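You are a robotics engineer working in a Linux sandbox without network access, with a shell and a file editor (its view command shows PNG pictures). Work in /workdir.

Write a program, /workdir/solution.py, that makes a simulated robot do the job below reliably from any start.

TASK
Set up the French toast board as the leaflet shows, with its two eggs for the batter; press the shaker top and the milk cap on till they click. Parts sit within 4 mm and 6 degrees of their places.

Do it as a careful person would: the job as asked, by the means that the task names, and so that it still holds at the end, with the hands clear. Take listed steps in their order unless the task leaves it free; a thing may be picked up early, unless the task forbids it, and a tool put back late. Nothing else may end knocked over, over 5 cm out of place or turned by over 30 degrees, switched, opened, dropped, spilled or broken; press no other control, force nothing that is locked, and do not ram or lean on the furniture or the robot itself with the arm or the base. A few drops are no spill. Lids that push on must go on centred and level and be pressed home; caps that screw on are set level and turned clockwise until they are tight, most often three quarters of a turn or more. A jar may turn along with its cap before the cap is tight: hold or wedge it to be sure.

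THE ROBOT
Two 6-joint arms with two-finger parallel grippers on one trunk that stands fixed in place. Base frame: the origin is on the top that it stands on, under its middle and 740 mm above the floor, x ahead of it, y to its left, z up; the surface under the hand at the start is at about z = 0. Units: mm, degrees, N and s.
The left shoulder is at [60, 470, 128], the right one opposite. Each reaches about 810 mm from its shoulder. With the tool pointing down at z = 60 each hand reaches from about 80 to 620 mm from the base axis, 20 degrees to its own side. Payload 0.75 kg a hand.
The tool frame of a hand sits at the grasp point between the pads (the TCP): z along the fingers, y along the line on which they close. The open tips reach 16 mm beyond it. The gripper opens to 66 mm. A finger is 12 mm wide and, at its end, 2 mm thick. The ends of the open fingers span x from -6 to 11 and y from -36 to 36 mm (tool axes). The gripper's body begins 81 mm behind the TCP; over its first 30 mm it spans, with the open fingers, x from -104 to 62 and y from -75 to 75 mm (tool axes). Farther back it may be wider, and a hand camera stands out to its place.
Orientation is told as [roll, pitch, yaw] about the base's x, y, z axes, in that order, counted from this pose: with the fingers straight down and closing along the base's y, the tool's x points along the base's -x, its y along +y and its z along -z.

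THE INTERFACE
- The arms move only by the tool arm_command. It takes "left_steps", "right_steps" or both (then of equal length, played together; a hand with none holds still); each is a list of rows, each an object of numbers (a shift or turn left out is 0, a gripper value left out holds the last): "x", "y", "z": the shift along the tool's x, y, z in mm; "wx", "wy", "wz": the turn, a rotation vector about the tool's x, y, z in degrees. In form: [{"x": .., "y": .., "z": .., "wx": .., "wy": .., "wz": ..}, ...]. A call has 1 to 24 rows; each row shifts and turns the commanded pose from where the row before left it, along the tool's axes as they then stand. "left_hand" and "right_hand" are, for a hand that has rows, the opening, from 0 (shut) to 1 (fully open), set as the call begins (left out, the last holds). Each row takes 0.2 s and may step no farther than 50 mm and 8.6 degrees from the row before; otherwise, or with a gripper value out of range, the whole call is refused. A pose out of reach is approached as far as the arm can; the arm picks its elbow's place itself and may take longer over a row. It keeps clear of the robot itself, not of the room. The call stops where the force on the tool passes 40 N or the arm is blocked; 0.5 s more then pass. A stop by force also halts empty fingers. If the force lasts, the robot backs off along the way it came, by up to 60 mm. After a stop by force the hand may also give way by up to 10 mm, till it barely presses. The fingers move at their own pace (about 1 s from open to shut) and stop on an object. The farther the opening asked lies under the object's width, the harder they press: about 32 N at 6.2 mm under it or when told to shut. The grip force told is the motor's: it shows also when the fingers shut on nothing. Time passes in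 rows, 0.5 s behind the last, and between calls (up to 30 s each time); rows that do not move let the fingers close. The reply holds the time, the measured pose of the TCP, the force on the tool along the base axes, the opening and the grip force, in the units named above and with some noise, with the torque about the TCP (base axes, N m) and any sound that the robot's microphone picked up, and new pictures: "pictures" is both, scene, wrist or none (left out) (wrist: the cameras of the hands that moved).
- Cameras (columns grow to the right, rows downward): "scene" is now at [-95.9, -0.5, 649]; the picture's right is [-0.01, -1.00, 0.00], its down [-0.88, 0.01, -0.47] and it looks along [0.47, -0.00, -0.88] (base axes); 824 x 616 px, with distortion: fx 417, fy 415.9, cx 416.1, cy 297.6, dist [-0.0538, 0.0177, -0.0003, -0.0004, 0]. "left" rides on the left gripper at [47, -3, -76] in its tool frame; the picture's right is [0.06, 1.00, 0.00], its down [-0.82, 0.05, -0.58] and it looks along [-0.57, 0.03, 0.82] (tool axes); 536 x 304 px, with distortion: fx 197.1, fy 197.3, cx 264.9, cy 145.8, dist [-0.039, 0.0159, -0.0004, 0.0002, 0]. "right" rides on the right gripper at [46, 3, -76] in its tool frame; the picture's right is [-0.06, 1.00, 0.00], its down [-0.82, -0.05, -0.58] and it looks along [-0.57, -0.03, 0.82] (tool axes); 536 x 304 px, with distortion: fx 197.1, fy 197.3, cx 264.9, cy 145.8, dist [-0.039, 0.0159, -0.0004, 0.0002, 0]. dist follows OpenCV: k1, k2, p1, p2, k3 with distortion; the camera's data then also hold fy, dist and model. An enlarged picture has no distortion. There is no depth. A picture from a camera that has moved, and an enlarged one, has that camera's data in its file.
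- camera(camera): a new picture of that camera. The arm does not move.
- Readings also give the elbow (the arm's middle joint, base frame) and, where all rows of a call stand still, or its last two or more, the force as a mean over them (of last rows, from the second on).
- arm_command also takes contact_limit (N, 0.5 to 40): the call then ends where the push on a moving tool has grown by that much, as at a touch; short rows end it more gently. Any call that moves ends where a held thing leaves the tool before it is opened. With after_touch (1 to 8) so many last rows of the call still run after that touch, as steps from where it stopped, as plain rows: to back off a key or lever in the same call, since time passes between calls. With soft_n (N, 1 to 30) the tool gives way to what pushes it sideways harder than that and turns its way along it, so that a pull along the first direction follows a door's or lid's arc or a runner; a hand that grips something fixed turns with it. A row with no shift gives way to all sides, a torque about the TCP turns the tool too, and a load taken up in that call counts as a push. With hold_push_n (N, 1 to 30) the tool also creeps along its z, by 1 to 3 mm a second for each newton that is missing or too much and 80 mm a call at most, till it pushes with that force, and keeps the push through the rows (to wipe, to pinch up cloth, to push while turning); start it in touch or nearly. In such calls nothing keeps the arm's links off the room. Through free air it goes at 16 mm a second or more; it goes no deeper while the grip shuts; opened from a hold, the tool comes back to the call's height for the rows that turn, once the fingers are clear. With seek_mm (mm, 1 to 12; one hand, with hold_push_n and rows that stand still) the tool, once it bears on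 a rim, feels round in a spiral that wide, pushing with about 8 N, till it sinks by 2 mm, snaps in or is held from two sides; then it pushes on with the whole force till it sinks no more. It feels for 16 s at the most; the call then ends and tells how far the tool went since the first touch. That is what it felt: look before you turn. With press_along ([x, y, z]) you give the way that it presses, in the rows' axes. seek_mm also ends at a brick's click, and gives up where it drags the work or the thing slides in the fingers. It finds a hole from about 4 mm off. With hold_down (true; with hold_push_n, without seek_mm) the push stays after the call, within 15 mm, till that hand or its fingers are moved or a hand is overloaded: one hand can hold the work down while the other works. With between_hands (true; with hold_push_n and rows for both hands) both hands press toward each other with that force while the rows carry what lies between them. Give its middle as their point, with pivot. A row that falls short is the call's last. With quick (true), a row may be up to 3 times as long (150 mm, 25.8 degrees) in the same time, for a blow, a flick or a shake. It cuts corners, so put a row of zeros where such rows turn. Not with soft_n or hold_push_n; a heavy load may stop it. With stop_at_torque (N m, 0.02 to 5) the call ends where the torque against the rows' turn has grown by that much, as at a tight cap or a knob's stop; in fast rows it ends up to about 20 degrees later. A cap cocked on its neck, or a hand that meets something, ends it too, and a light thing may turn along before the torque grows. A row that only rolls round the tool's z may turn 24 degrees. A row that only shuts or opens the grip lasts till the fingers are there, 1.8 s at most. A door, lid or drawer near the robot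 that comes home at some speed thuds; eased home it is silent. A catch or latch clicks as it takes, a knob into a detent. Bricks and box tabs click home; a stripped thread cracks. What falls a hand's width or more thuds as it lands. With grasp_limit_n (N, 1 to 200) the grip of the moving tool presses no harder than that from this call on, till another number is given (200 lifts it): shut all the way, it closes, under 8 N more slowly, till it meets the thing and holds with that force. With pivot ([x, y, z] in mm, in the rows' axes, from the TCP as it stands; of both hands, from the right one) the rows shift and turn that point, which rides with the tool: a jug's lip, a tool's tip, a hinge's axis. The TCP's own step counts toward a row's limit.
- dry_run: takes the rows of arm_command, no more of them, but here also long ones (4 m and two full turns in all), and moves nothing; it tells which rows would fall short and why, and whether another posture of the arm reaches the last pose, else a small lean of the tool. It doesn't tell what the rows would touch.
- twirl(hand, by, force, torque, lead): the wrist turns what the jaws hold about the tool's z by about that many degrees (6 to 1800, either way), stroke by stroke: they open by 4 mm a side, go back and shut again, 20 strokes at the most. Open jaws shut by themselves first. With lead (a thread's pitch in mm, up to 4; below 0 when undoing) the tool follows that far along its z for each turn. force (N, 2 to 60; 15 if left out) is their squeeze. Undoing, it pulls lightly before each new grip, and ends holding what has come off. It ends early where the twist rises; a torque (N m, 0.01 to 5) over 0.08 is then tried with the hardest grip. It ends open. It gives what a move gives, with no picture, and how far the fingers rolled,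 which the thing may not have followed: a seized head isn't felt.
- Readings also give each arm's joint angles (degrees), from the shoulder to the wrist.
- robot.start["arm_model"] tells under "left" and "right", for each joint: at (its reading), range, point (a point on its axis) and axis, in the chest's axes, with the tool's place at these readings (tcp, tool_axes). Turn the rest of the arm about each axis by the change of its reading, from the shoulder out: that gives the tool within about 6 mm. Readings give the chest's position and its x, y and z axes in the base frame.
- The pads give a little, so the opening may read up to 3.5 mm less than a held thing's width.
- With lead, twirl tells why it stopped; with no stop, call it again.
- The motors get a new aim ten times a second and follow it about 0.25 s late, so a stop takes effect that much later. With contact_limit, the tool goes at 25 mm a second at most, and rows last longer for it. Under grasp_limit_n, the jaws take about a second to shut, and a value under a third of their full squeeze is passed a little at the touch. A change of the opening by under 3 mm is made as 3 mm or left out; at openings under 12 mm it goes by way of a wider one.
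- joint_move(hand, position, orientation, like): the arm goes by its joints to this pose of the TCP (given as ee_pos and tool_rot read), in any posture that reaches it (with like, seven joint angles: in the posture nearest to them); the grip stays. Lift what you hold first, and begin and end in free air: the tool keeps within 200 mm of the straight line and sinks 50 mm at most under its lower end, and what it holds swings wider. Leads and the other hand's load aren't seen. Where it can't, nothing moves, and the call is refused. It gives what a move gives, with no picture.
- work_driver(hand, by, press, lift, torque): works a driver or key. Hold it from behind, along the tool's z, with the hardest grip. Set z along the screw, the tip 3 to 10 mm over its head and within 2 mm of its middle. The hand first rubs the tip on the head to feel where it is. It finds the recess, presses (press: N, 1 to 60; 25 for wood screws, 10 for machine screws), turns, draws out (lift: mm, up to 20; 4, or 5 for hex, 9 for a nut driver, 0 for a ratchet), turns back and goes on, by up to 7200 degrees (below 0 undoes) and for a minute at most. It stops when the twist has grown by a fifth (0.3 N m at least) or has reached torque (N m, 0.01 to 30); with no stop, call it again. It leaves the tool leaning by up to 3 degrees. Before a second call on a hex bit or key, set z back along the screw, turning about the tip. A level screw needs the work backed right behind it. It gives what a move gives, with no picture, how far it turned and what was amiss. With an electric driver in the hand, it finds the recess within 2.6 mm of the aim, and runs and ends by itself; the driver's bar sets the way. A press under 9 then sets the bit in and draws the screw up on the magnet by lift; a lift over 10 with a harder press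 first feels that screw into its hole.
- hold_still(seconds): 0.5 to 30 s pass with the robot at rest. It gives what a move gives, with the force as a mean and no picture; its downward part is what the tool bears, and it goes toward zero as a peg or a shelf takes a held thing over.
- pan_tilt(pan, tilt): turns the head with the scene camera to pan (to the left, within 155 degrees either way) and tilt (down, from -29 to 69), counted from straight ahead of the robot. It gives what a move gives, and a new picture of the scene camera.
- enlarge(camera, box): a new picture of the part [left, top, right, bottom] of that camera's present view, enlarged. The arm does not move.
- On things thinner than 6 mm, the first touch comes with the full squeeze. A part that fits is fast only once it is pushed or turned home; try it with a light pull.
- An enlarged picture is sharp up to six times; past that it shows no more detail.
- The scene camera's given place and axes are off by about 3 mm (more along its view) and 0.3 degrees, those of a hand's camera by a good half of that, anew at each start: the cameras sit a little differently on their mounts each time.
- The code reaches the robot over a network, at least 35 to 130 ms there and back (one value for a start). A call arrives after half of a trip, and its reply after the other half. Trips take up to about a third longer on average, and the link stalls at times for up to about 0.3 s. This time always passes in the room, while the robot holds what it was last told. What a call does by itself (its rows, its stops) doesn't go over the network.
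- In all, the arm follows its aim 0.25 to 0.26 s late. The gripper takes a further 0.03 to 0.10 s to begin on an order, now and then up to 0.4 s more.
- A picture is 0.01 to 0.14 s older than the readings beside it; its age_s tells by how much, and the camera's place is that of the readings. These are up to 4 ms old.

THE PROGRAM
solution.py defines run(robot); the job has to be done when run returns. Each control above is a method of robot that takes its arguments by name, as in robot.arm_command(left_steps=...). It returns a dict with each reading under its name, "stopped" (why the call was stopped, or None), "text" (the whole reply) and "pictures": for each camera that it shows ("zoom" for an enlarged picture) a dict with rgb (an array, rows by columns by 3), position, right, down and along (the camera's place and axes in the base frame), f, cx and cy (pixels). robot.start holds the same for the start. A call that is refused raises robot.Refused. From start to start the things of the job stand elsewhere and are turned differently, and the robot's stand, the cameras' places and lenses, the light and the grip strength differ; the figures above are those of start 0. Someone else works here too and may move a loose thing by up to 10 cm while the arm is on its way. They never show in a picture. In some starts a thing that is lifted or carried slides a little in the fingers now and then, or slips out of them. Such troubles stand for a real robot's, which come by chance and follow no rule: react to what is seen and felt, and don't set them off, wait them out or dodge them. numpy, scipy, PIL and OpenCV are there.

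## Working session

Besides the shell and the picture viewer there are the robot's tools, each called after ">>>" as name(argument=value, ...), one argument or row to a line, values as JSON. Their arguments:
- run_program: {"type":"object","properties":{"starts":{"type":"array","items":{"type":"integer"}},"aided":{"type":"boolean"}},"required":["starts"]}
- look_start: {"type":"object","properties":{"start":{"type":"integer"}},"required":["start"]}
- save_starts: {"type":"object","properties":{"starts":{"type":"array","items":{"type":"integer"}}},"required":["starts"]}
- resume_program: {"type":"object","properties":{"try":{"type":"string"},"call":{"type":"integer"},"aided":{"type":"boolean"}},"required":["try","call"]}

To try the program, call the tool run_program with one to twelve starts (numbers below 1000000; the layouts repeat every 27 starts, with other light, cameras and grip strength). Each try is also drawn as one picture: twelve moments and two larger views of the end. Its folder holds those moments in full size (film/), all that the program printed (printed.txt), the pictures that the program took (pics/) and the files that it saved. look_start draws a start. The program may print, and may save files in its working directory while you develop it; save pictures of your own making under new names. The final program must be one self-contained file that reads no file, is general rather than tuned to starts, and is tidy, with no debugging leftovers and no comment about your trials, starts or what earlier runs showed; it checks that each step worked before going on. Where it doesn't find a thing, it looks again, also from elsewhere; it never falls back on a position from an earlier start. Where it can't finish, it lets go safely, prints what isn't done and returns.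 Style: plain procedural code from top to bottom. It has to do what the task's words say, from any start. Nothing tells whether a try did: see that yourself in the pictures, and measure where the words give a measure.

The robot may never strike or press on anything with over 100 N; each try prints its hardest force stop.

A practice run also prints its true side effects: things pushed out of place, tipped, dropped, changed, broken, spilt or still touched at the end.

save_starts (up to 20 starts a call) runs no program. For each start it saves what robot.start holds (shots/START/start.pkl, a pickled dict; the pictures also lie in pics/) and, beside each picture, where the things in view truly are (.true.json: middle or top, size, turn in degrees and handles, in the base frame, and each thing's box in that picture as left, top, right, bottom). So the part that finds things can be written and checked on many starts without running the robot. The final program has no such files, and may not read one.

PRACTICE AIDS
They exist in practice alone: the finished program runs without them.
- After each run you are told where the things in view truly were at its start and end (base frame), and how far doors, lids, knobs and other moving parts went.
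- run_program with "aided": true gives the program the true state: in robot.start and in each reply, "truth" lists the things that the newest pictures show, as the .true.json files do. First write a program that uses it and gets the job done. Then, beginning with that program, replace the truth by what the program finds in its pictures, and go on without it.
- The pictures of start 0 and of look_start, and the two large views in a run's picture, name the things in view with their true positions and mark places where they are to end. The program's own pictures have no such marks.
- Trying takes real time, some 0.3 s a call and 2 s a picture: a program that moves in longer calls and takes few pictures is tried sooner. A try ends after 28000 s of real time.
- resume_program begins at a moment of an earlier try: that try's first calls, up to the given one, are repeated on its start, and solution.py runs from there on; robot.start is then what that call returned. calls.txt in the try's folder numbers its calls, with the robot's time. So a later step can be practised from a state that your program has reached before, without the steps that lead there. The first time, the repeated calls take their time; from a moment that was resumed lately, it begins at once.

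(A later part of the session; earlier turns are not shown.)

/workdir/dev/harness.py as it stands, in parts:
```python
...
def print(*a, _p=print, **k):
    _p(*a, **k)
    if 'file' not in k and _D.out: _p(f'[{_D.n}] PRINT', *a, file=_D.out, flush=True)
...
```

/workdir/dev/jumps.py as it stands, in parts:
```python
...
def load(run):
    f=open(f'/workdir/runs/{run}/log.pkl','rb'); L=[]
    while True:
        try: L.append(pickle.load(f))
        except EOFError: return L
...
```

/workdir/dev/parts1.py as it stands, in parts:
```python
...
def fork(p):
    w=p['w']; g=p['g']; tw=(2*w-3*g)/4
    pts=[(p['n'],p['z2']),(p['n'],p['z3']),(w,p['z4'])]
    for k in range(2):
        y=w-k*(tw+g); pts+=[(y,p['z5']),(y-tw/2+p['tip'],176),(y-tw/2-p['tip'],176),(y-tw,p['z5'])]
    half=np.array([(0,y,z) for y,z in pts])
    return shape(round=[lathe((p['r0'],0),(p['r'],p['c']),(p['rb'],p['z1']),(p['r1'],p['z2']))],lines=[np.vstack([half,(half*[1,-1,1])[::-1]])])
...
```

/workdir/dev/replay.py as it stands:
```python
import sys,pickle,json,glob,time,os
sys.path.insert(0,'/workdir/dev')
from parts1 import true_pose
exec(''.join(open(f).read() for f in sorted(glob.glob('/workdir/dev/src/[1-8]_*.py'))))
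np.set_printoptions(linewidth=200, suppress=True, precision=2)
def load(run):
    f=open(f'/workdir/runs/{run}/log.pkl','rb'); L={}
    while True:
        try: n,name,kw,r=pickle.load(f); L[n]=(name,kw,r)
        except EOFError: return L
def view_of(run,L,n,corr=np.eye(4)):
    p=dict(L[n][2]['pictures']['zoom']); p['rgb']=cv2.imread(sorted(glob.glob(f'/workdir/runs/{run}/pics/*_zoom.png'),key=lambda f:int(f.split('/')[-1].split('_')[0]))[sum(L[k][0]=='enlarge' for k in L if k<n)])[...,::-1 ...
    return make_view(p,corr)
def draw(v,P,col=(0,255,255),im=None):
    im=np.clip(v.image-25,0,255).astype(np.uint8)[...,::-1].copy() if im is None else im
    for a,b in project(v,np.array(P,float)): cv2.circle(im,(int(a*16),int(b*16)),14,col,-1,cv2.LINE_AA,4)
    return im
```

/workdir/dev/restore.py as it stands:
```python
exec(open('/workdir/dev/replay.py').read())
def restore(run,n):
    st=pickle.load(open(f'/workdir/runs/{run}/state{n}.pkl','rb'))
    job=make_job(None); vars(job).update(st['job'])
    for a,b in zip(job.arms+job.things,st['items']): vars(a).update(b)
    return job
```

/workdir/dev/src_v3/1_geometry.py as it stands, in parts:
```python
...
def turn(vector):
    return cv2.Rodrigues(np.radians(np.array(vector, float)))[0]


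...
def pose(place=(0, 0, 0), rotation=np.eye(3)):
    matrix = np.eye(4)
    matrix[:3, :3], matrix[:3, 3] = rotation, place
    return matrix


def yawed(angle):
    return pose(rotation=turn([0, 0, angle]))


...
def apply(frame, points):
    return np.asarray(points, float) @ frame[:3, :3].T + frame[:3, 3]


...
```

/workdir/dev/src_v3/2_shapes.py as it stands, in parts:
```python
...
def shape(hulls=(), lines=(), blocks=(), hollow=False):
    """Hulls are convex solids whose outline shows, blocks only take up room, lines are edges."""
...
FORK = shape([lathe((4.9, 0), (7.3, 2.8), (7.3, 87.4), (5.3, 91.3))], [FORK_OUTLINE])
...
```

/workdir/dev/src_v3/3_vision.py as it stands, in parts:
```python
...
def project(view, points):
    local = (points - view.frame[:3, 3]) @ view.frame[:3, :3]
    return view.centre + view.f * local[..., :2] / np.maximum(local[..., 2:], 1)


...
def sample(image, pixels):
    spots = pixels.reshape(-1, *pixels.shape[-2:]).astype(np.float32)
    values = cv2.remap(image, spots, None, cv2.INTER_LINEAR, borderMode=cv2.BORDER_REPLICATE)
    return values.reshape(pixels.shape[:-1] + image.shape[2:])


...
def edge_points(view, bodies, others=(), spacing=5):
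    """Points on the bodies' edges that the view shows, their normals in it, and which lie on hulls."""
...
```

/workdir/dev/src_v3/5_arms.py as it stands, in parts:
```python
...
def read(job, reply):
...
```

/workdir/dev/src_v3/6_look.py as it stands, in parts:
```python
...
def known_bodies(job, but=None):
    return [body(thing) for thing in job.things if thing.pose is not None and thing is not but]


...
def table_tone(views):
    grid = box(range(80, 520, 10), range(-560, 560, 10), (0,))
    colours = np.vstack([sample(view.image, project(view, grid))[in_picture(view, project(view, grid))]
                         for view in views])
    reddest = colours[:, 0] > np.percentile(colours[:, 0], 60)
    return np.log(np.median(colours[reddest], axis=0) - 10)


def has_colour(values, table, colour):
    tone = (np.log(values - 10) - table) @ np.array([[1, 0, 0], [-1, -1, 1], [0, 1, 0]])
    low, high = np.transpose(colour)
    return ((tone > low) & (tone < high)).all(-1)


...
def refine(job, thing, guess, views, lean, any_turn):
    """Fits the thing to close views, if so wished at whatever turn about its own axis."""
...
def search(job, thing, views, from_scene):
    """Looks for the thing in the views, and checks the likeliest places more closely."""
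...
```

```bash
cd /workdir/dev; cat > t.py <<'EOF'
exec(open('/workdir/dev/restore.py').read())
np.set_printoptions(linewidth=200,suppress=True,precision=1)
L=load('029_start112')
for n in range(635,648):
    name,kw,r=L[n]
    st=kw.get('left_steps')
    print(n,name,None if not st else (len(st),np.array([[s.get(k,0) for k in ('x','y','z','wx','wy','wz')] for s in st]).sum(0)),r.get('left_ee_pos'),r.get('left_joint angles'),r.get('left_wrist_force'))
print(L[637][2]['text'][:900])
print(L[641][2]['text'][:300])
EOF
python t.py
```

```text
635 arm_command (4, array([-17.3,  -2.7, -18.5,   0.3,   0.8,  -0.6])) [269.0, 492.0, 45.7] [33.8, 5.4, 0.0, 142.6, -44.7, 73.2, 148.5] [-0.5, 0.4, -2.2]
636 arm_command (19, array([  99.9, -255.8, -145.7,    0.4,   44.5,    8.3])) [510.0, 307.3, 107.0] [22.5, 32.1, 0.0, 66.8, -6.1, 89.1, 101.9] [-4.5, 1.0, -1.3]
637 arm_command (19, array([297.1, -13.9,  35.9,   0.6,  44.7,   7.3])) [455.6, 8.6, 147.5] [38.3, 49.3, 0.0, 35.4, 36.1, 85.2, 112.2] [-5.2, 3.8, -0.1]
638 hold_still None [455.6, 8.5, 147.5] [38.3, 49.3, 0.0, 35.4, 36.1, 85.2, 112.2] [-6.0, 3.9, -0.6]
639 enlarge None None None None
640 enlarge None None None None
641 arm_command (5, array([-19.6,   7.3,  27.9,  -8.5,  -1.7,   1.5])) [449.8, 6.4, 130.9] [38.2, 59.7, 0.0, 18.8, 38.6, 96.2, 113.4] [0.1, 0.6, 9.8]
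642 arm_command (2, array([-7.4,  4.8,  4.5, -1.2, -1.6, -1.2])) [447.5, 6.8, 131.1] [38.3, 62.1, 0.0, 14.1, 38.6, 98.9, 115.3] [0.0, -0.6, 12.6]
643 arm_command (2, array([ 4.9, -3.8, -6.9,  2.1,  0.3,  1.4])) [448.3, 6.2, 130.8] [38.5, 62.7, 0.0, 12.4, 37.9, 99.3, 115.4] [0.1, 1.8, 11.2]
644 arm_command (2, array([ 1.3, -5.4, -9.9,  2. ,  0.7,  0.8])) [450.6, 4.5, 130.5] [38.5, 62.2, 0.0, 13.6, 37.7, 98.0, 114.4] [0.2, 0.3, 7.3]
645 arm_command (2, array([ 4.6, -1.8, -7.2,  1.3,  0.4,  0.8])) [456.0, 5.7, 129.1] [38.3, 62.1, 0.0, 13.6, 36.8, 97.3, 113.7] [0.9, -1.0, 0.7]
646 arm_command (2, array([ 6.5,  1.3, -5.7,  0.4,  0.9,  0.5])) [455.4, 6.1, 131.3] [38.3, 62.0, 0.0, 13.6, 36.9, 97.4, 113.7] [-0.3, 0.2, 0.5]
647 arm_command (2, array([ 5.2,  0.6, -4.6,  0.4,  0.7, -0.1])) [455.0, 4.4, 131.6] [38.3, 59.9, 0.0, 17.9, 37.3, 95.1, 112.8] [3.3, -3.3, -0.8]
time: 783.9
left_ee_pos: [455.6, 8.6, 147.5]
left_tool_rot: [5.3, 37.0, 75.5]
left_wrist_force: [-5.2, 3.8, -0.1]
left_wrist_torque: [0.08, 0.0, -0.01]
left_finger_gap: 13.4
left_grasp_force: 27.0
left_joint angles: [38.3, 49.3, 0.0, 35.4, 36.1, 85.2, 112.2]
left_elbow: [268.8, 305.1, 279.0]
right_ee_pos: [246.4, -488.8, 299.1]
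right_tool_rot: [-3.8, 0.5, -0.8]
right_wrist_force: [-0.4, 0.4, 0.1]
right_wrist_torque: [0.05, -0.06, 0.01]
right_finger_gap: 43.9
right_grasp_force: 0.1
right_joint angles: [-1.6, -30.4, 0.0, 104.7, -4.0, 106.2, -2.0]
right_elbow: [-40.0, -466.7, 417.0]
left joints allow a turn about the tool's z of: [280.0, -60.0]
chest position: [-0.0, 0.0, 128.0]
chest axes: [[1.0, 0.0, 0.0], [0.0, 1.0, 0.0], [0.0, 0.0, 1.0]]
head pan, tilt: [-0.1, 54.0]
time: 787.8
left_ee_pos: [449.8, 6.4, 130.9]
left_tool_rot: [10.0, 37.3, 72.5]
left_wrist_force: [0.1, 0.6, 9.8]
left_wrist_torque: [-0.01, -0.1, 0.05]
left_finger_gap: 13.5
left_grasp_force: 26.3
left_joint angles: [38.2, 59.7, 0.0, 18.8, 38.6, 96.2, 113.4]
left_elbow: [287.0, 291.0, 227.9]
right_e
```

```bash
cd /workdir/dev; cat > t.py <<'EOF'
import glob,re,numpy as np,collections
np.set_printoptions(linewidth=200,suppress=True,precision=1)
S=collections.defaultdict(list)
for f in sorted(glob.glob('/workdir/runs/02[2-9]_*/debug.txt')):
    name=None; rows=[]
    for l in open(f):
        if ' PLAN ' in l: name=l.split()[2]
        m=re.search(r'go (\d+) part-goal \[(.*?)\] F \[(.*?)\]',l)
        if m: rows.append(np.array((m[2]+' '+m[3]).split(),float))
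        elif 'LOWER' in l:
            if len(rows)>2:
                R=np.array(rows); h=float(l.split()[-1]); hi=R[:-1][R[:-1,2]>2]
                S[name].append((h,np.hypot(*R[-1,:2]),hi[:,8].max() if len(hi) else 0,f.split('/')[-2]+l.split()[0]))
            rows=[]
        elif 'check_hold' in l or 'fingers' in l: rows=[]
for k,v in S.items():
    A=np.array([x[:3] for x in v]); print(k,len(A),'h',np.percentile(A[:,0],[0,5,50,95,100]),'lat',np.percentile(A[:,1],[50,95,100]),'F',np.percentile(A[:,2],[50,90,97,100]))
    print('    ',[(x[3],x[0],round(x[1],1),x[2]) for x in v if x[0]<-5 or x[0]>4 or x[1]>4.5 or x[2]>11][:9])
EOF
python t.py | sed 's/np.float64//g'
```

```text
tub 110 h [-2.6 -1.9  0.5  2.5 28.4] lat [0.7 2.1 5. ] F [ 1.4  2.8 13.1 15.6]
     [('022_start0[92]', 23.1, (2.7), (0.6)), ('022_start0[165]', 2.5, (0.4), (13.2)), ('022_start13[141]', 9.2, (2.2), (1.1)), ('023_start16[135]', 28.4, (0.7), (0.4)), ('024_start47[140]', 2.2, (1.0), (13.0)), ('027_start57[148]', 2.5, (0.9), (15.6)), ('027_start59[140]', 2.3, (1.4), (14.7)), ('027_start63[138]', 1.8, (5.0), (11.6)), ('027_start67[155]', 2.2, (2.2), (11.7))]
egg 109 h [-6.3 -1.   0.4  1.7 17.7] lat [ 0.7  2.  13.4] F [1.3 1.7 3.8 8.4]
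     [('022_start18[191]', 17.7, (0.9), (0.6)), ('024_start47[361]', -6.3, (0.6), (1.3)), ('025_start34[259]', -2.6, (13.4), (0.8)), ('025_start47[255]', 6.7, (2.0), (0.7)), ('025_start66[240]', 1.1, (8.0), (1.1)), ('029_start116[208]', 6.3, (1.1), (5.6))]
milk 54 h [-1.2 -1.   0.4  2.3 21.1] lat [0.8 1.6 1.9] F [-0.2  0.7  6.1  7.3]
     [('022_start0[313]', 20.7, (0.9), (0.2)), ('022_start12[291]', 21.1, (0.9), (-0.5))]
cap 55 h [-1.2 -0.3  1.4  6.5 26.3] lat [  0.4   1.2 366.7] F [ 2.   8.2  9.8 11.9]
     [('022_start0[375]', 19.7, (1.2), (0.7)), ('022_start13[372]', 16.0, (0.5), (1.5)), ('022_start13[381]', 26.3, (0.3), (1.4)), ('023_start6[359]', 0.2, (366.7), (0.2)), ('029_start116[360]', 2.3, (0.4), (11.9))]
shaker 57 h [-1.3 -1.1  0.2  4.3 15.1] lat [0.7 1.7 2. ] F [0.6 1.4 6.4 8.3]
     [('022_start0[477]', 13.9, (2.0), (7.0)), ('022_start0[506]', 14.2, (1.9), (2.9)), ('029_start110[523]', 15.1, (1.1), (8.3))]
top 73 h [-2.1 -0.3  1.4 20.1 22.6] lat [  0.6 119.2 297. ] F [ 1.9 10.1 11.1 12.8]
     [('022_start0[567]', 18.9, (1.9), (1.6)), ('022_start18[585]', 22.2, (0.5), (1.0)), ('027_start59[621]', 12.7, (1.1), (8.1)), ('027_start59[633]', 12.6, (0.5), (10.0)), ('027_start59[648]', 12.4, (0.8), (10.1)), ('027_start59[659]', -0.2, (297.0), (0.0)), ('027_start59[701]', 22.6, (2.0), (1.7)), ('027_start59[713]', 12.8, (1.2), (10.7)), ('027_start59[726]', 12.7, (0.9), (9.4))]
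vanilla 62 h [-2.  -1.4  0.3 13.  27. ] lat [  0.6   1.5 499.1] F [ 0.9  5.1  7.8 11.9]
     [('022_start0[659]', 25.2, (1.2), (0.1)), ('022_start12[598]', 5.0, (1.1), (1.2)), ('024_start31[557]', 27.0, (0.5), (-0.4)), ('024_start49[569]', 13.0, (0.6), (11.9)), ('025_start52[732]', 14.1, (0.5), (6.7)), ('025_start52[746]', 13.0, (1.4), (8.0)), ('025_start52[759]', 12.5, (2.2), (5.9)), ('025_start52[776]', -1.1, (499.1), (7.7))]
fork 105 h [-10.6  -4.6  -0.1   2.8  56.6] lat [  0.8   1.9 624.5] F [ 1.8  7.8 11.7 26.1]
     [('022_start12[800]', -5.3, (0.6), (2.2)), ('022_start13[678]', -0.8, (624.5), (2.6)), ('022_start20[651]', 2.3, (0.3), (15.4)), ('023_start16[663]', 2.0, (0.5), (12.0)), ('024_start31[659]', -4.5, (0.9), (25.2)), ('024_start41[596]', 56.6, (1.9), (1.0)), ('024_start41[610]', 44.6, (1.0), (0.3)), ('025_start34[829]', 14.0, (0.5), (4.8)), ('026_start47[743]', 38.5, (1.3), (8.2))]
```

```bash
cd /workdir/dev; for s in 115 116; do grep -B4 -A1 "not where" ../runs/029_start$s/debug.txt | sed 's/  */ /g; s/\[ /[/g' | cut -c1-170; done; grep " fork " ../runs/029_start112/debug.txt | head -4 | sed 's/  */ /g; s/\[ /[/g' | cut -c1-170; rm -f a.png; python -c "
import cv2,numpy as np
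ims=[cv2.imread('../runs/029_start112/'+n) for n in ('o0599_fit.jpg','o0632_fit.jpg')]
w=max(i.shape[1] for i in ims); cv2.imwrite('a.png',np.vstack([np.pad(i,((0,0),(0,w-i.shape[1]),(0,0))) for i in ims]))"
```

```text
[635] PLAN fork left gap 32 tilt 52 q [62. 36. 56. -36. 44. 42.] -> [49. 37. 55. 30. 47. -46.] 1.3s total 1115s pics 181
[636] fingers (32,) gap 32.4 force 0.0
[640] cal left share 0.95 n 20 d [0.5 0.2 0.5 -0. -0.1 0.1] off [-1.1 -0.2 0.7 4.5 -0.6 -0.3]
[641] fit spot fork 2 share 0.55/0.52 n 264 d [-3. 0.6 0.6 0. -0.5 -0.2] [446.2 -74.2 30.1] yaw 56.3 tilt 0.7 | e-t [-4.6 -1.9 0.1] yaw -123.0 tilt 0 z 30.0
[641] PRINT Setback: the fork is not where it was
[642] fingers (32,) gap 32.4 force 0.1
[587] PLAN fork left gap 36.6 tilt 38 q [51. 17. 119. -30. 77. -29.] -> [78. 20. 106. 69. 24. -93.] 1.3s total 1079s pics 169
[588] fingers (36.6,) gap 37.0 force 0.2
[592] cal left share 0.64 n 82 d [-0.1 1.2 0.9 0.1 -0. 0.1] off [-1.9 0.3 -0.9 6.1 -1.2 1.5]
[593] fit spot fork 2 share 0.52/0.61 n 434 d [2.5 2.1 -6.1 -0.1 0.1 0. ] [287.1 398.4 11.2] yaw -141.7 tilt 89.9 | e-t [3.7 2.4 -6.7] yaw -179.0 tilt 90 z 9.0
[593] PRINT Setback: the fork is not where it was
[594] fingers (36.6,) gap 37.0 force 0.2
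[32] fit search fork 1 share 0.70/0.83 n 391 d [-0.9 -1.2 -0.1 0. 0. 0.8] [279.2 558.3 18.2] yaw 96.5 tilt 90.0 | e-t [1.2 4.2 0.1] yaw 172.0 tilt 90 z 9.0
[32] fit search fork 1 share 0.82/0.76 n 391 d [0.1 0.2 -0.1 0. 0. 0.2] [279.1 558.6 18.1] yaw -8.1 tilt 90.0 | e-t [1.4 4.4 0. ] yaw 172.0 tilt 90 z 9.0
[593] PLAN fork left gap 36.6 tilt 39 q [31. -6. 153. -50. 54. -20.] -> [35. 49. 54. 53. 73. -86.] 1.6s total 1070s pics 166
[599] fit spot fork 2 share 0.62/0.54 n 382 d [2.2 3.4 -4.5 0.1 0.1 0.1] [281.3 562. 13.6] yaw -8.8 tilt 90.1 | e-t [4.7 7.8 -4.6] yaw 172.0 tilt 90 z 9.0
```

View /workdir/dev/a.png

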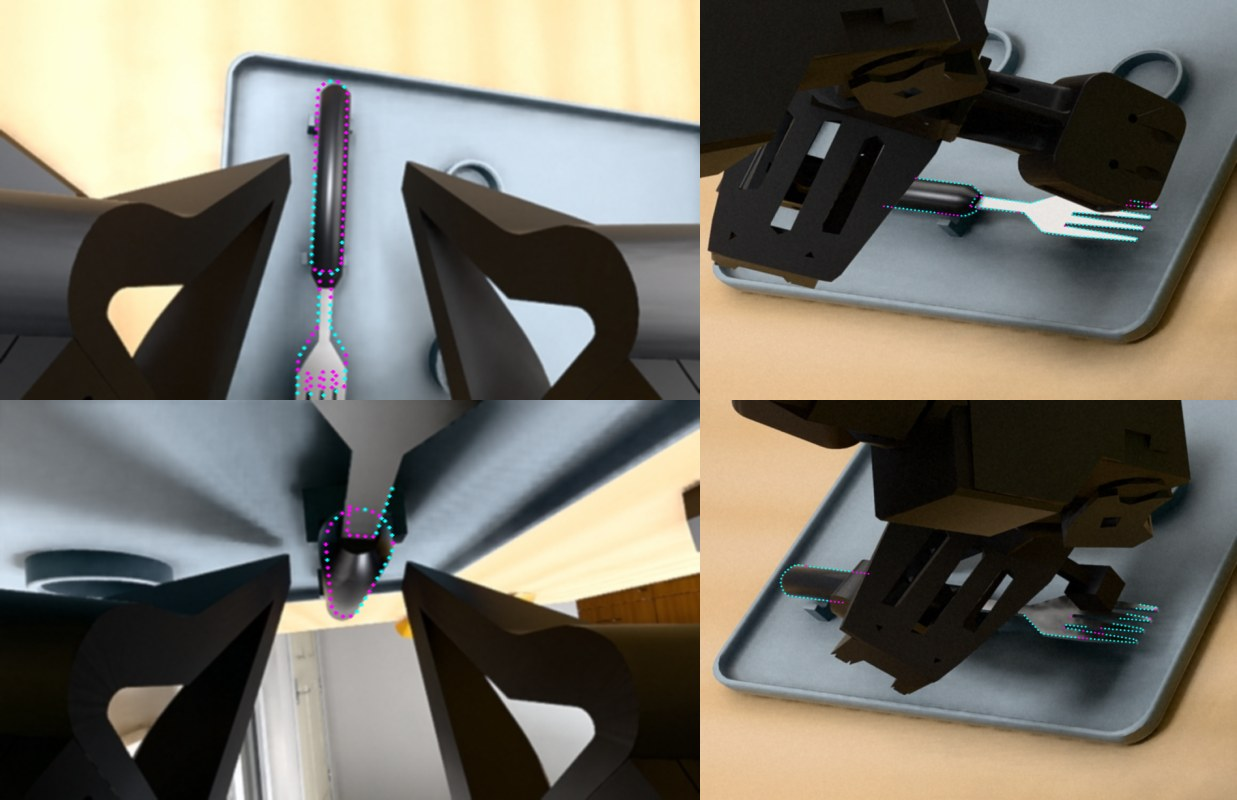

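```bash
cd /workdir/dev; cat > t.py <<'EOF'
import glob,re,numpy as np,collections
np.set_printoptions(linewidth=200,suppress=True,precision=1)
S=collections.defaultdict(list)
for f in sorted(glob.glob('/workdir/runs/02[3-9]_*/debug.txt')):
    k=0
    for l in open(f):
        if ' PLAN ' in l: k=0
        m=re.search(r'fit (spot|check_hold|measure) (\w+) (\d) share (\S+)/(\S+) n (\d+) d \[(.*?)\].*e-t \[(.*?)\]',l)
        if m and m[1]=='spot':
            k+=1; d=np.array(m[7].split(),float); e=np.array(m[8].split(),float)
            if np.linalg.norm(e)<14 and k<4 and (int(m[3])==2)==(k==1): S[m[2],k].append((e[2],d[2],max(float(m[4]),float(m[5])-.1)))
for k,v in sorted(S.items()):
    A=np.array(v); print(k,len(A),'ez',np.percentile(A[:,0],[0,5,50,95,100]),'dz',np.percentile(A[:,1],[0,5,50,95,100]),'trust',(100*np.percentile(A[:,2],[0,5,50])).round())
EOF
python t.py
```

```text
('cap', 1) 55 ez [-2.5 -0.   0.9  3.8  5.3] dz [-2.7 -0.6  0.7  4.   4.8] trust [56. 62. 92.]
('cap', 2) 55 ez [-1.2  0.1  0.9  2.1  3. ] dz [-3.5 -2.5  0.   1.2  2.6] trust [ 88.  93. 100.]
('cap', 3) 55 ez [-1.7 -0.2  0.6  1.8  2.4] dz [-1.  -0.8 -0.2  0.3  0.6] trust [ 91.  92. 100.]
('egg', 1) 108 ez [-2.4 -0.8  0.6  2.   5.7] dz [-3.7 -1.1 -0.1  1.2  1.7] trust [54. 66. 88.]
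('egg', 2) 108 ez [-2.6 -0.4  0.7  2.2  6. ] dz [-1.8 -1.2  0.1  1.6  4.7] trust [ 38.  84. 100.]
('egg', 3) 105 ez [-1.2 -0.4  0.6  1.8  4.9] dz [-1.1 -0.7 -0.1  0.5  2.1] trust [67. 94. 99.]
('fork', 1) 98 ez [-6.7 -4.7 -0.4  2.6  7.2] dz [-6.1 -4.4 -0.3  2.1  3.9] trust [49. 55. 71.]
('fork', 2) 91 ez [-5.1 -4.5 -0.3  1.5  6.3] dz [-1.9 -1.3  0.   1.   1.6] trust [18. 46. 79.]
('fork', 3) 81 ez [-5.  -2.5  0.1  1.8  3.8] dz [-1.2 -0.6  0.   1.5  2.6] trust [36. 57. 76.]
('milk', 1) 52 ez [-0.2 -0.1  0.6  1.6  1.7] dz [-0.9 -0.8  0.   0.4  2.9] trust [73. 76. 85.]
('milk', 2) 52 ez [-1.  -0.   0.8  1.5  1.9] dz [-1.4 -0.5  0.2  1.2  1.5] trust [70. 72. 80.]
('milk', 3) 52 ez [-0.7 -0.   0.9  1.9  2.5] dz [-0.8 -0.4  0.1  0.7  0.8] trust [73. 75. 82.]
('shaker', 1) 51 ez [-1.1 -0.7 -0.1  0.9  2. ] dz [-1.7 -1.  -0.3  1.   1.6] trust [70. 80. 89.]
('shaker', 2) 51 ez [-1.  -0.6  0.   0.8  1.4] dz [-1.8 -1.1  0.1  0.8  1.5] trust [71. 82. 90.]
('shaker', 3) 51 ez [-1.6 -1.   0.   0.9  1.2] dz [-0.7 -0.5 -0.1  0.4  0.5] trust [66. 74. 84.]
('top', 1) 58 ez [-3.  -1.   0.2  1.2  1.4] dz [-3.9 -1.1  0.3  1.3  4.6] trust [56. 67. 84.]
('top', 2) 58 ez [-3.7 -0.9  0.2  1.   1.4] dz [-1.1 -1.  -0.1  0.8  1.1] trust [72. 75. 92.]
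('top', 3) 57 ez [-4.2 -1.9  0.1  1.2  1.5] dz [-1.9 -1.3 -0.2  0.9  1.1] trust [71. 74. 88.]
('tub', 1) 101 ez [-3.7 -1.6  0.2  2.5  2.8] dz [-3.5 -2.4 -0.3  1.3  2.5] trust [63. 69. 83.]
('tub', 2) 100 ez [-2.1 -1.3  0.3  2.   3.9] dz [-3.4 -1.9  0.1  1.9  4.8] trust [55. 79. 94.]
('tub', 3) 99 ez [-1.9 -0.5  1.1  2.5  3.5] dz [-1.3 -0.4  0.6  1.8  2.4] trust [73. 79. 92.]
('vanilla', 1) 58 ez [-3.4 -1.9 -0.3  1.3  2.4] dz [-2.2 -1.7 -0.4  1.6  5.3] trust [60. 67. 76.]
('vanilla', 2) 57 ez [-2.7 -2.3 -0.1  0.8  1.8] dz [-2.2 -1.2  0.   1.1  1.6] trust [62. 72. 81.]
('vanilla', 3) 57 ez [-2.8 -1.6 -0.1  1.   1.3] dz [-2.  -1.1  0.1  1.1  1.5] trust [62. 71. 81.]
```

```bash
cd /workdir/dev; grep -n "spot(" src_v1/*.py src_v2/*.py | head -20; grep -A22 "^def spot" src_v1/8_act.py | head -30; cat replay.py | head -40
```

```text
src_v1/8_act.py:26:def spot(job, arm, thing):
src_v1/8_act.py:48:    spot(job, arm, thing)
src_v1/8_act.py:52:    spot(job, arm, thing)
src_v2/8_act.py:47:def spot(job, arm, thing, with_scene=False):
src_v2/8_act.py:57:        spot(job, arm, thing, True)
src_v2/8_act.py:109:    spot(job, arm, thing, True)
src_v2/8_act.py:112:    spot(job, arm, thing)
src_v2/8_act.py:114:    spot(job, arm, thing)
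src_v2/8_act.py:222:    spot(job, arm, lid)
def spot(job, arm, thing):
    """Makes sure with the hand's camera where the resting thing is."""
    view = calibrate(job, arm, hand_picture(job, arm), thing)
    if not refine(job, thing, thing.pose, [view], 3, 1, 0.3, 3):
        raise Setback(f"the {thing.name} is not where it was")


def check_hold(job, arm, thing):
    """Measures with both cameras how the thing sits in the fingers."""
    picture = hand_picture(job, arm)
    thing.pose = tool_pose(arm) @ arm.held
    scene = scene_view(job, apply(thing.pose, thing.kind.form.points))
    view = calibrate(job, arm, picture, thing)
    if not refine(job, thing, tool_pose(arm) @ arm.held, [view, scene], 2.5, 3, 3, 3 if thing.kind.period else 0.01):
        raise Setback(f"the {thing.name} is not in the hand as it should be")
    arm.held = inverse(tool_pose(arm)) @ thing.pose


def pick(job, thing, plan):
    arm = plan.arm
    set_fingers(job, arm, plan.gap)
    swing(job, arm, joints_for(arm, plan.come))
    spot(job, arm, thing)
import sys,pickle,json,glob,time,os
sys.path.insert(0,'/workdir/dev')
from parts1 import true_pose
exec(''.join(open(f).read() for f in sorted(glob.glob('/workdir/dev/src/[1-8]_*.py'))))
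np.set_printoptions(linewidth=200, suppress=True, precision=2)
def load(run):
    f=open(f'/workdir/runs/{run}/log.pkl','rb'); L={}
    while True:
        try: n,name,kw,r=pickle.load(f); L[n]=(name,kw,r)
        except EOFError: return L
def view_of(run,L,n,corr=np.eye(4)):
    p=dict(L[n][2]['pictures']['zoom']); p['rgb']=cv2.imread(sorted(glob.glob(f'/workdir/runs/{run}/pics/*_zoom.png'),key=lambda f:int(f.split('/')[-1].split('_')[0]))[sum(L[k][0]=='enlarge' for k in L if k<n)])[...,::-1]
    return make_view(p,corr)
def draw(v,P,col=(0,255,255),im=None):
    im=np.clip(v.image-25,0,255).astype(np.uint8)[...,::-1].copy() if im is None else im
    for a,b in project(v,np.array(P,float)): cv2.circle(im,(int(a*16),int(b*16)),14,col,-1,cv2.LINE_AA,4)
    return im
```

```bash
cd /workdir/dev; grep -E " fork |unreach" ../runs/029_start101/debug.txt | head -30 | sed 's/  */ /g; s/\[ /[/g' | cut -c1-170 | uniq | head -30
```

```text
[33] fit search fork 1 share 0.74/0.92 n 404 d [1.9 0.1 0.1 -0. 0. -1.5] [274.9 383.1 18.4] yaw -111.0 tilt 90.0 | e-t [-4.2 -4.9 0.4] yaw -179.0 tilt 90 z 9.0
[33] fit search fork 1 share 0.76/0.93 n 403 d [0. 0. -0. -0. 0. -0.] [274.9 383.1 18.3] yaw -109.9 tilt 90.0 | e-t [-4.2 -4.9 0.4] yaw -179.0 tilt 90 z 9.0
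[606] PLAN fork None 1.2s total 1150s pics 181
[608] PLAN fork left gap 36.6 tilt 15 q [41. 3. 129. -14. 60. -40.] -> [55. 32. 86. 12. 73. 50.] 2.7s total 1152s pics 181
[610] PLAN fork left gap 36.6 tilt 15 q [41. 2. 130. -14. 60. 140.] -> [65. 16. 112. -9. 39. 26.] 2.2s total 1155s pics 181
[612] PLAN fork left gap 36.6 tilt 15 q [41. 3. 129. -14. 60. -40.] -> [70. 22. 104. -19. 52. -98.] 2.1s total 1158s pics 181
[620] fit spot fork 2 share 0.60/0.73 n 537 d [1. 0.4 -1.7 -0.2 0.1 -0.1] [276. 383.5 16.5] yaw -106.4 tilt 89.8 | e-t [-3.3 -4.5 -1.1] yaw -179.0 tilt 90 z 9.0
[624] fit spot fork 1 share 0.77/0.86 n 170 d [-0.1 -0.4 0.7 -0.1 -0. 0. ] [275.9 383.1 17.2] yaw -102.5 tilt 89.7 | e-t [-3.3 -4.9 -0.4] yaw -179.0 tilt 90 z 9.0
[627] fit spot fork 1 share 0.98/1.00 n 134 d [-0.3 -1.5 0.3 -0. 0. -0.1] [275.7 381.6 17.5] yaw -102.7 tilt 89.7 | e-t [-3.6 -6.4 -0. ] yaw -179.0 tilt 90 z 9.0
[635] fit check_hold fork 2 share 0.62/0.66 n 207 d [-0.1 2.1 1.7 -0. -0.4 0.6] [304.5 82.6 27.3] yaw 23.1 tilt 90.2 | e-t [-3.5 -4.2 1. ] yaw 88.0 tilt 90 z 17.0
[635] fit check_hold fork 2 share 0.67/0.70 n 205 d [0.1 2.1 2.5 1.6 -1.1 0.5] [304.7 82.6 28.6] yaw 64.0 tilt 90.8 | e-t [-3.3 -4.1 1.3] yaw 88.0 tilt 90 z 17.0
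[635] fit check_hold fork 2 share 0.67/0.70 n 204 d [0. 0. 0.1 0.1 -0.1 0. ] [304.7 82.6 28.7] yaw 64.2 tilt 90.9 | e-t [-3.3 -4.1 1.4] yaw 88.0 tilt 90 z 17.0
[641] fit check_hold fork 2 share 0.66/0.68 n 206 d [0.2 -0.1 0.4 -0. -0.3 -0. ] [305.3 81.1 26.6] yaw 25.9 tilt 90.5 | e-t [-3.7 -4.5 1.9] yaw 87.0 tilt 90 z 15.0
[656] fit measure fork 2 share 0.69/0.91 n 504 d [1.7 -0.8 -3.7 0.7 -1. -0.5] [306.3 77.7 5.4] yaw 22.6 tilt 91.1 | e-t [-1.7 -4.1 -3.3] yaw 89.0 tilt 90 z -3.0
[660] SEAT fork [-173.5 242.6 -24.9 -127.8 0.5 125.4] False False
[660] PLAN fork None 0.5s total 1228s pics 195
[660] PRINT Setback: there is no way to bring the fork to its place
[665] fit recheck fork 1 share 0.17/0.34 n 284 d [3.6 -1. 0.9 1.1 -0. -1.3] [484.1 -164.5 31.3] yaw -1.1 tilt 1.1 | e-t [264.1 -249.2 112.2] yaw 89.0 tilt 90 z -3.0
[666] fit recheck fork 1 share 0.08/0.11 n 271 d [0.1 1. -0.1 -2.3 0.5 21.2] [480.6 -165.2 30.3] yaw 66.4 tilt 2.4 | e-t [260.7 -244.5 111.2] yaw 89.0 tilt 90 z -3.0
[667] fit recheck fork 1 share 0.15/0.15 n 273 d [0.7 1.2 0.1 -2.4 0.6 -9.2] [480.6 -165. 30.4] yaw 81.0 tilt 2.5 | e-t [261.8 -244.4 111.3] yaw 89.0 tilt 90 z -3.0
[668] fit recheck fork 1 share 0.15/0.19 n 283 d [3.5 -1. 0.9 0.1 0.3 0.2] [483.8 -165.2 31.2] yaw 135.4 tilt 0.3 | e-t [264.2 -248.4 112.2] yaw 89.0 tilt 90 z -3.0
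[669] fit search fork 1 share 0.63/0.71 n 353 d [-1.8 -2.8 -0.5 -0. 0. -2.5] [302.2 76.7 13.4] yaw -148.5 tilt 90.0 | e-t [-5.8 -5.3 6.5] yaw 89.0 tilt 90 z -3.0
[669] fit search fork 1 share 0.73/0.68 n 352 d [0.2 0. -0. -0. 0. 0. ] [302.3 76.8 13.4] yaw -90.6 tilt 90.0 | e-t [-5.7 -5.3 6.4] yaw 89.0 tilt 90 z -3.0
[670] fit search fork 1 share 0.74/0.95 n 355 d [-1.8 -2. -0.2 0. 0. -2.5] [305.2 77.5 7. ] yaw 166.3 tilt 90.0 | e-t [-2.8 -4.5 0.1] yaw 89.0 tilt 90 z -3.0
[670] fit search fork 1 share 0.90/0.95 n 355 d [-0.1 -0. 0. -0. -0. 0. ] [305.1 77.5 7.1] yaw -90.6 tilt 90.0 | e-t [-2.9 -4.6 0.1] yaw 89.0 tilt 90 z -3.0
[670] SEAT fork [-174.7 242.3 -23.2 11.1 -89.5 -12.4] False False
[672] PLAN fork right gap 36.6 tilt 52 q [87. 54. 59. -54. 75. 106.] -> [42. 16. 103. -33. 31. -129.] 1.8s total 1306s pics 205
[678] fit spot fork 2 share 1.00/1.00 n 39 d [-0. -0.3 -0.1 0. 0. 0.2] [305.1 77.3 7. ] yaw -90.3 tilt 90.0 | e-t [-2.9 -5.1 0. ] yaw 89.0 tilt 90 z -3.0
[684] fit spot fork 1 share 1.00/1.00 n 43 d [-0.4 -0.1 0.7 0. 0. -0.2] [304.7 77. 7.7] yaw -90.4 tilt 89.9 | e-t [-3.3 -5. 0.8] yaw 89.0 tilt 90 z -3.0
[687] fit spot fork 1 share 0.74/0.79 n 63 d [-0.9 0.1 -0.4 0. -0.1 0.5] [303.8 77.5 7.4] yaw -90.3 tilt 90.0 | e-t [-4.2 -5.2 0.3] yaw 89.0 tilt 90 z -3.0
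```

```bash
cd /workdir/dev; grep -nE "DROP fork|SURVEY" ../runs/027_start54/debug.txt | tail -12 | cut -c1-60; awk -F'[][]' '$2>=690 && $2<=760' ../runs/027_start54/debug.txt | grep -E "fork" | sed 's/  */ /g; s/\[ /[/g' | cut -c1-170 | head -24; ls ../runs/027_start54/state* | tail -8
```

```text
493:[604] SURVEY boa 0.81 tra 0.84 tra 0.88 tub 0.94 tub 0.9
520:[636] SURVEY boa 0.80 tra 0.84 tra 0.89 tub 0.94 tub 0.9
563:[689] SURVEY boa 0.78 tra 0.84 tra 0.89 tub 0.94 tub 0.9
582:[711] PRINT DROP fork 0.28903738651793365 0 [289. 374.  
603:[730] SURVEY boa 0.78 tra 0.85 tra 0.86 tub 0.94 tub 0.9
619:[741] SURVEY boa 0.78 tra 0.85 tra 0.86 tub 0.94 tub 0.9
682:[812] SURVEY boa 0.78 tra 0.84 tra 0.86 tub 0.94 tub 0.9
794:[929] SURVEY boa 0.78 tra 0.85 tra 0.85 tub 0.94 tub 0.9
860:[1001] SURVEY boa 0.78 tra 0.85 tra 0.85 tub 0.94 tub 0.
977:[1124] SURVEY boa 0.78 tra 0.84 tra 0.85 tub 0.94 tub 0.
1091:[1241] SURVEY boa 0.78 tra 0.84 tra 0.85 tub 0.94 tub 0
1205:[1358] SURVEY boa 0.78 tra 0.85 tra 0.85 tub 0.94 tub 0
[691] PLAN fork left gap 36.6 tilt 47 q [39. 22. 116. -13. 90. 143.] -> [103. 13. 112. -47. 72. -62.] 1.4s total 1159s pics 194
[697] fit spot fork 2 share 0.73/0.82 n 397 d [-0.3 -0.2 0.5 0. 0.1 0. ] [248. 418.8 18.8] yaw 166.5 tilt 90.1 | e-t [3.7 0. 0.7] yaw -164.0 tilt 90 z 9.0
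[701] fit spot fork 1 share 0.92/0.92 n 47 d [0.2 -0.6 -0.1 -0.1 -0. 0.2] [248. 418.1 18.6] yaw -163.6 tilt 90.0 | e-t [4.1 -0.6 0.6] yaw -164.0 tilt 90 z 9.0
[704] fit spot fork 1 share 0.78/0.86 n 77 d [0.8 -3.1 0.4 -0. -0. -0.2] [248.9 415. 18.9] yaw -150.7 tilt 90.0 | e-t [4.7 -3.7 1. ] yaw -164.0 tilt 90 z 9.0
[711] PRINT DROP fork 0.28903738651793365 0 [289. 374. 32.]
[723] fit search fork 2 share 0.31/0.30 n 345 d [3.2 -5.7 -7.2 0.8 1.7 -3.7] [246.4 395. 11.3] yaw 154.2 tilt 90.6 | e-t [2.3 2.6 -3.7] yaw -12.0 tilt 88 z -1.0
[723] fit search fork 2 share 0.70/0.63 n 359 d [4.5 -2.5 1.1 -2.1 -0.4 -4.7] [254.6 391.9 10.8] yaw -11.5 tilt 88.6 | e-t [3.2 0.7 -1. ] yaw -12.0 tilt 88 z -1.0
[724] fit search fork 2 share 0.17/0.32 n 357 d [3.8 -7.6 -5.5 -3.7 0.2 -1.1] [232.8 310.4 15.4] yaw -94.0 tilt 93.7 | e-t [16.3 91.4 -4.3] yaw -12.0 tilt 88 z -1.0
[725] fit search fork 2 share 0.17/0.17 n 92 d [0.3 1.8 0.8 -32. 10.2 5.8] [236.7 326.1 36.6] yaw -104.7 tilt 123.0 | e-t [5.9 94.9 -25.3] yaw -12.0 tilt 88 z -1.0
[726] fit search fork 2 share 0.57/0.71 n 374 d [4.3 -3.5 2.1 -1.5 1.6 -7.5] [253.4 390.8 12. ] yaw -140.7 tilt 88.3 | e-t [3.5 -0.7 0.6] yaw -12.0 tilt 88 z -1.0
[726] fit search fork 2 share 0.80/0.72 n 364 d [0.4 1.2 -1.5 0.2 2.6 -1.3] [254.7 391.8 10.3] yaw -11.8 tilt 88.1 | e-t [3. 0.6 -0.7] yaw -12.0 tilt 88 z -1.0
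[727] fit search fork 2 share 0.29/0.37 n 371 d [7.8 -7.8 -6.7 -5.4 2.8 -6.4] [253. 398.4 6.9] yaw -120.9 tilt 84.4 | e-t [4.9 7. 1.5] yaw -12.0 tilt 88 z -1.0
[727] fit search fork 2 share 0.50/0.50 n 358 d [0.5 -0.4 -0.9 -0.5 2.2 -0.8] [253.8 397.8 5.3] yaw -7.1 tilt 83.5 | e-t [5. 6.7 1.3] yaw -12.0 tilt 88 z -1.0
[728] fit search fork 2 share 0.39/0.51 n 273 d [1.1 -6.7 -7.7 -1. 2.2 -6.1] [252.2 399.7 2.6] yaw -157.9 tilt 88.8 | e-t [4.3 7.8 -9.5] yaw -12.0 tilt 88 z -1.0
[728] fit search fork 2 share 0.65/0.63 n 262 d [-0.1 -0.4 -0.7 1.5 -0. -1.5] [253.3 399.1 3. ] yaw -10.7 tilt 90.2 | e-t [3.1 7.6 -11.3] yaw -12.0 tilt 88 z -1.0
[729] fit search fork 2 share 0.56/0.70 n 367 d [-0.9 -13.9 -6. -2.7 0.8 -3.5] [255.5 392.1 9.8] yaw -108.2 tilt 87.2 | e-t [3.1 1.1 0.1] yaw -12.0 tilt 88 z -1.0
[729] fit search fork 2 share 0.63/0.64 n 361 d [-0.2 -0.2 -0.3 0.6 0.6 0.3] [255. 392. 9.9] yaw -11.9 tilt 87.7 | e-t [3.1 0.9 -0.6] yaw -12.0 tilt 88 z -1.0
[730] fit search fork 2 share 0.21/0.43 n 376 d [2.1 0.4 0.2 0.9 -0.4 12.7] [45. 31.9 14.5] yaw 72.8 tilt 90.4 | e-t [-276.8 -277.9 -0.1] yaw -12.0 tilt 88 z -1.0
[730] fit search fork 2 share 0.24/0.50 n 375 d [0.9 -0.4 0. -1.7 0.8 -0.8] [45.9 30.9 13.8] yaw -86.2 tilt 89.5 | e-t [-276. -277.7 0.6] yaw -12.0 tilt 88 z -1.0
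[734] fit search fork 1 share 0.40/0.49 n 333 d [1.8 -6.5 -3.7 -0.1 0.9 -5.6] [246.5 394. 14.1] yaw -179.0 tilt 89.9 | e-t [-0.6 2. 0.3] yaw -12.0 tilt 88 z -1.0
[734] fit search fork 1 share 0.40/0.32 n 327 d [0.3 -1.2 -0.4 -1.5 0.4 0.5] [246.4 392.9 12.5] yaw -8.2 tilt 88.3 | e-t [-0. 0.8 1.1] yaw -12.0 tilt 88 z -1.0
[735] fit search fork 1 share 0.17/0.40 n 284 d [2.3 -6.7 -3.2 -5.9 0.3 -0.9] [231.4 311.4 19.3] yaw -93.1 tilt 95.8 | e-t [14.7 92.2 -3.6] yaw -12.0 tilt 88 z -1.0
[735] fit search fork 1 share 0.15/0.36 n 292 d [0.7 -2.4 -0.7 1.9 0.4 -0.7] [231.6 309. 17.3] yaw 162.4 tilt 94.1 | e-t [15.9 89.9 -3. ] yaw -12.0 tilt 88 z -1.0
[736] fit search fork 1 share 0.09/0.28 n 300 d [4.4 -4.5 -0.3 -1.4 0.5 0.5] [234.7 313.2 12.2] yaw -109.1 tilt 91.5 | e-t [15.8 94.9 -4.1] yaw -12.0 tilt 88 z -1.0
../runs/027_start54/state604.pkl
../runs/027_start54/state636.pkl
../runs/027_start54/state68.pkl
../runs/027_start54/state689.pkl
../runs/027_start54/state730.pkl
../runs/027_start54/state801.pkl
../runs/027_start54/state918.pkl
../runs/027_start54/state990.pkl
```

```bash
cd /workdir/dev; cat > t.py <<'EOF'
exec(open('/workdir/dev/restore.py').read())
run='027_start54'; L=load(run); job=restore(run,730)
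print([ (n,L[n][0]) for n in range(719,734)])
views=[view_of(run,L,n,job.level) for n in (720,721,722)]
v=view_of(run,L,726,job.level); fork=job.parts[-1]; sort=fork.kind; table=table_tone(views)
print(fork.pose)
g=pose([254.7,391.8,10.3])@yawed(-102)@pose(rotation=turn([0,88,0]))
fit=refine(job,fork,g,[v],9,True); print(fit.share,fit.pose)
for c,p in sort.colours:
    val=sample(v.image,project(v,apply(fit.pose,p))[None])[0]
    print(((np.log(val-10)-table)@np.array([[1,0,0],[-1,-1,1],[0,1,0]])).T, has_colour(val,table,c))
P,_,_=edge_points(v,[(FORK,fit.pose)],known_bodies(job,fork)); print(len(P),len(edge_points(v,[(FORK,fit.pose)],())[0]))
cv2.imwrite('a.png',draw(v,P))
EOF
rm -f a.png; python t.py
```

```text
[(719, 'joint_move'), (720, 'enlarge'), (721, 'enlarge'), (722, 'enlarge'), (723, 'enlarge'), (724, 'enlarge'), (725, 'enlarge'), (726, 'enlarge'), (727, 'enlarge'), (728, 'enlarge'), (729, 'enlarge'), (730, 'enlarge'), (731, 'enlarge'), (732, 'enlarge'), (733, 'enlarge')]
None
0.7155022455349777 [[  0.98   0.08  -0.2  254.41]
 [ -0.21   0.02  -0.98 391.34]
 [ -0.07   1.     0.04  10.89]
 [  0.     0.     0.     1.  ]]
[[-0.01 -0.07 -0.17 -0.06 -0.02 -0.04 -0.09 -0.14 -0.16 -0.12 -0.11 -0.15 -0.15 -0.17 -0.17 -0.14 -0.14 -0.15 -0.15 -0.15]
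 [-0.01  0.12  0.21  0.14  0.07  0.13  0.18  0.26  0.24  0.22  0.22  0.23  0.28  0.28  0.28  0.25  0.25  0.26  0.25  0.26]
 [-1.65 -1.79 -1.91 -1.77 -1.62 -1.64 -1.66 -1.61 -1.47 -1.47 -1.47 -1.33 -0.99 -0.41 -0.58 -0.83 -0.62 -0.66 -0.7  -0.83]] [ True  True  True  True  True  True  True  True  True  True  True  True  True False False  True  True  True  True  True]
[[-0.03  0.06  0.05  0.05 -0.11  0.06  0.05  0.05]
 [ 0.04 -0.22 -0.19 -0.19  0.18 -0.21 -0.19 -0.19]
 [-0.65 -0.45 -0.41 -0.42 -0.57 -0.44 -0.4  -0.42]] [False False False False False False False False]
323 323
```

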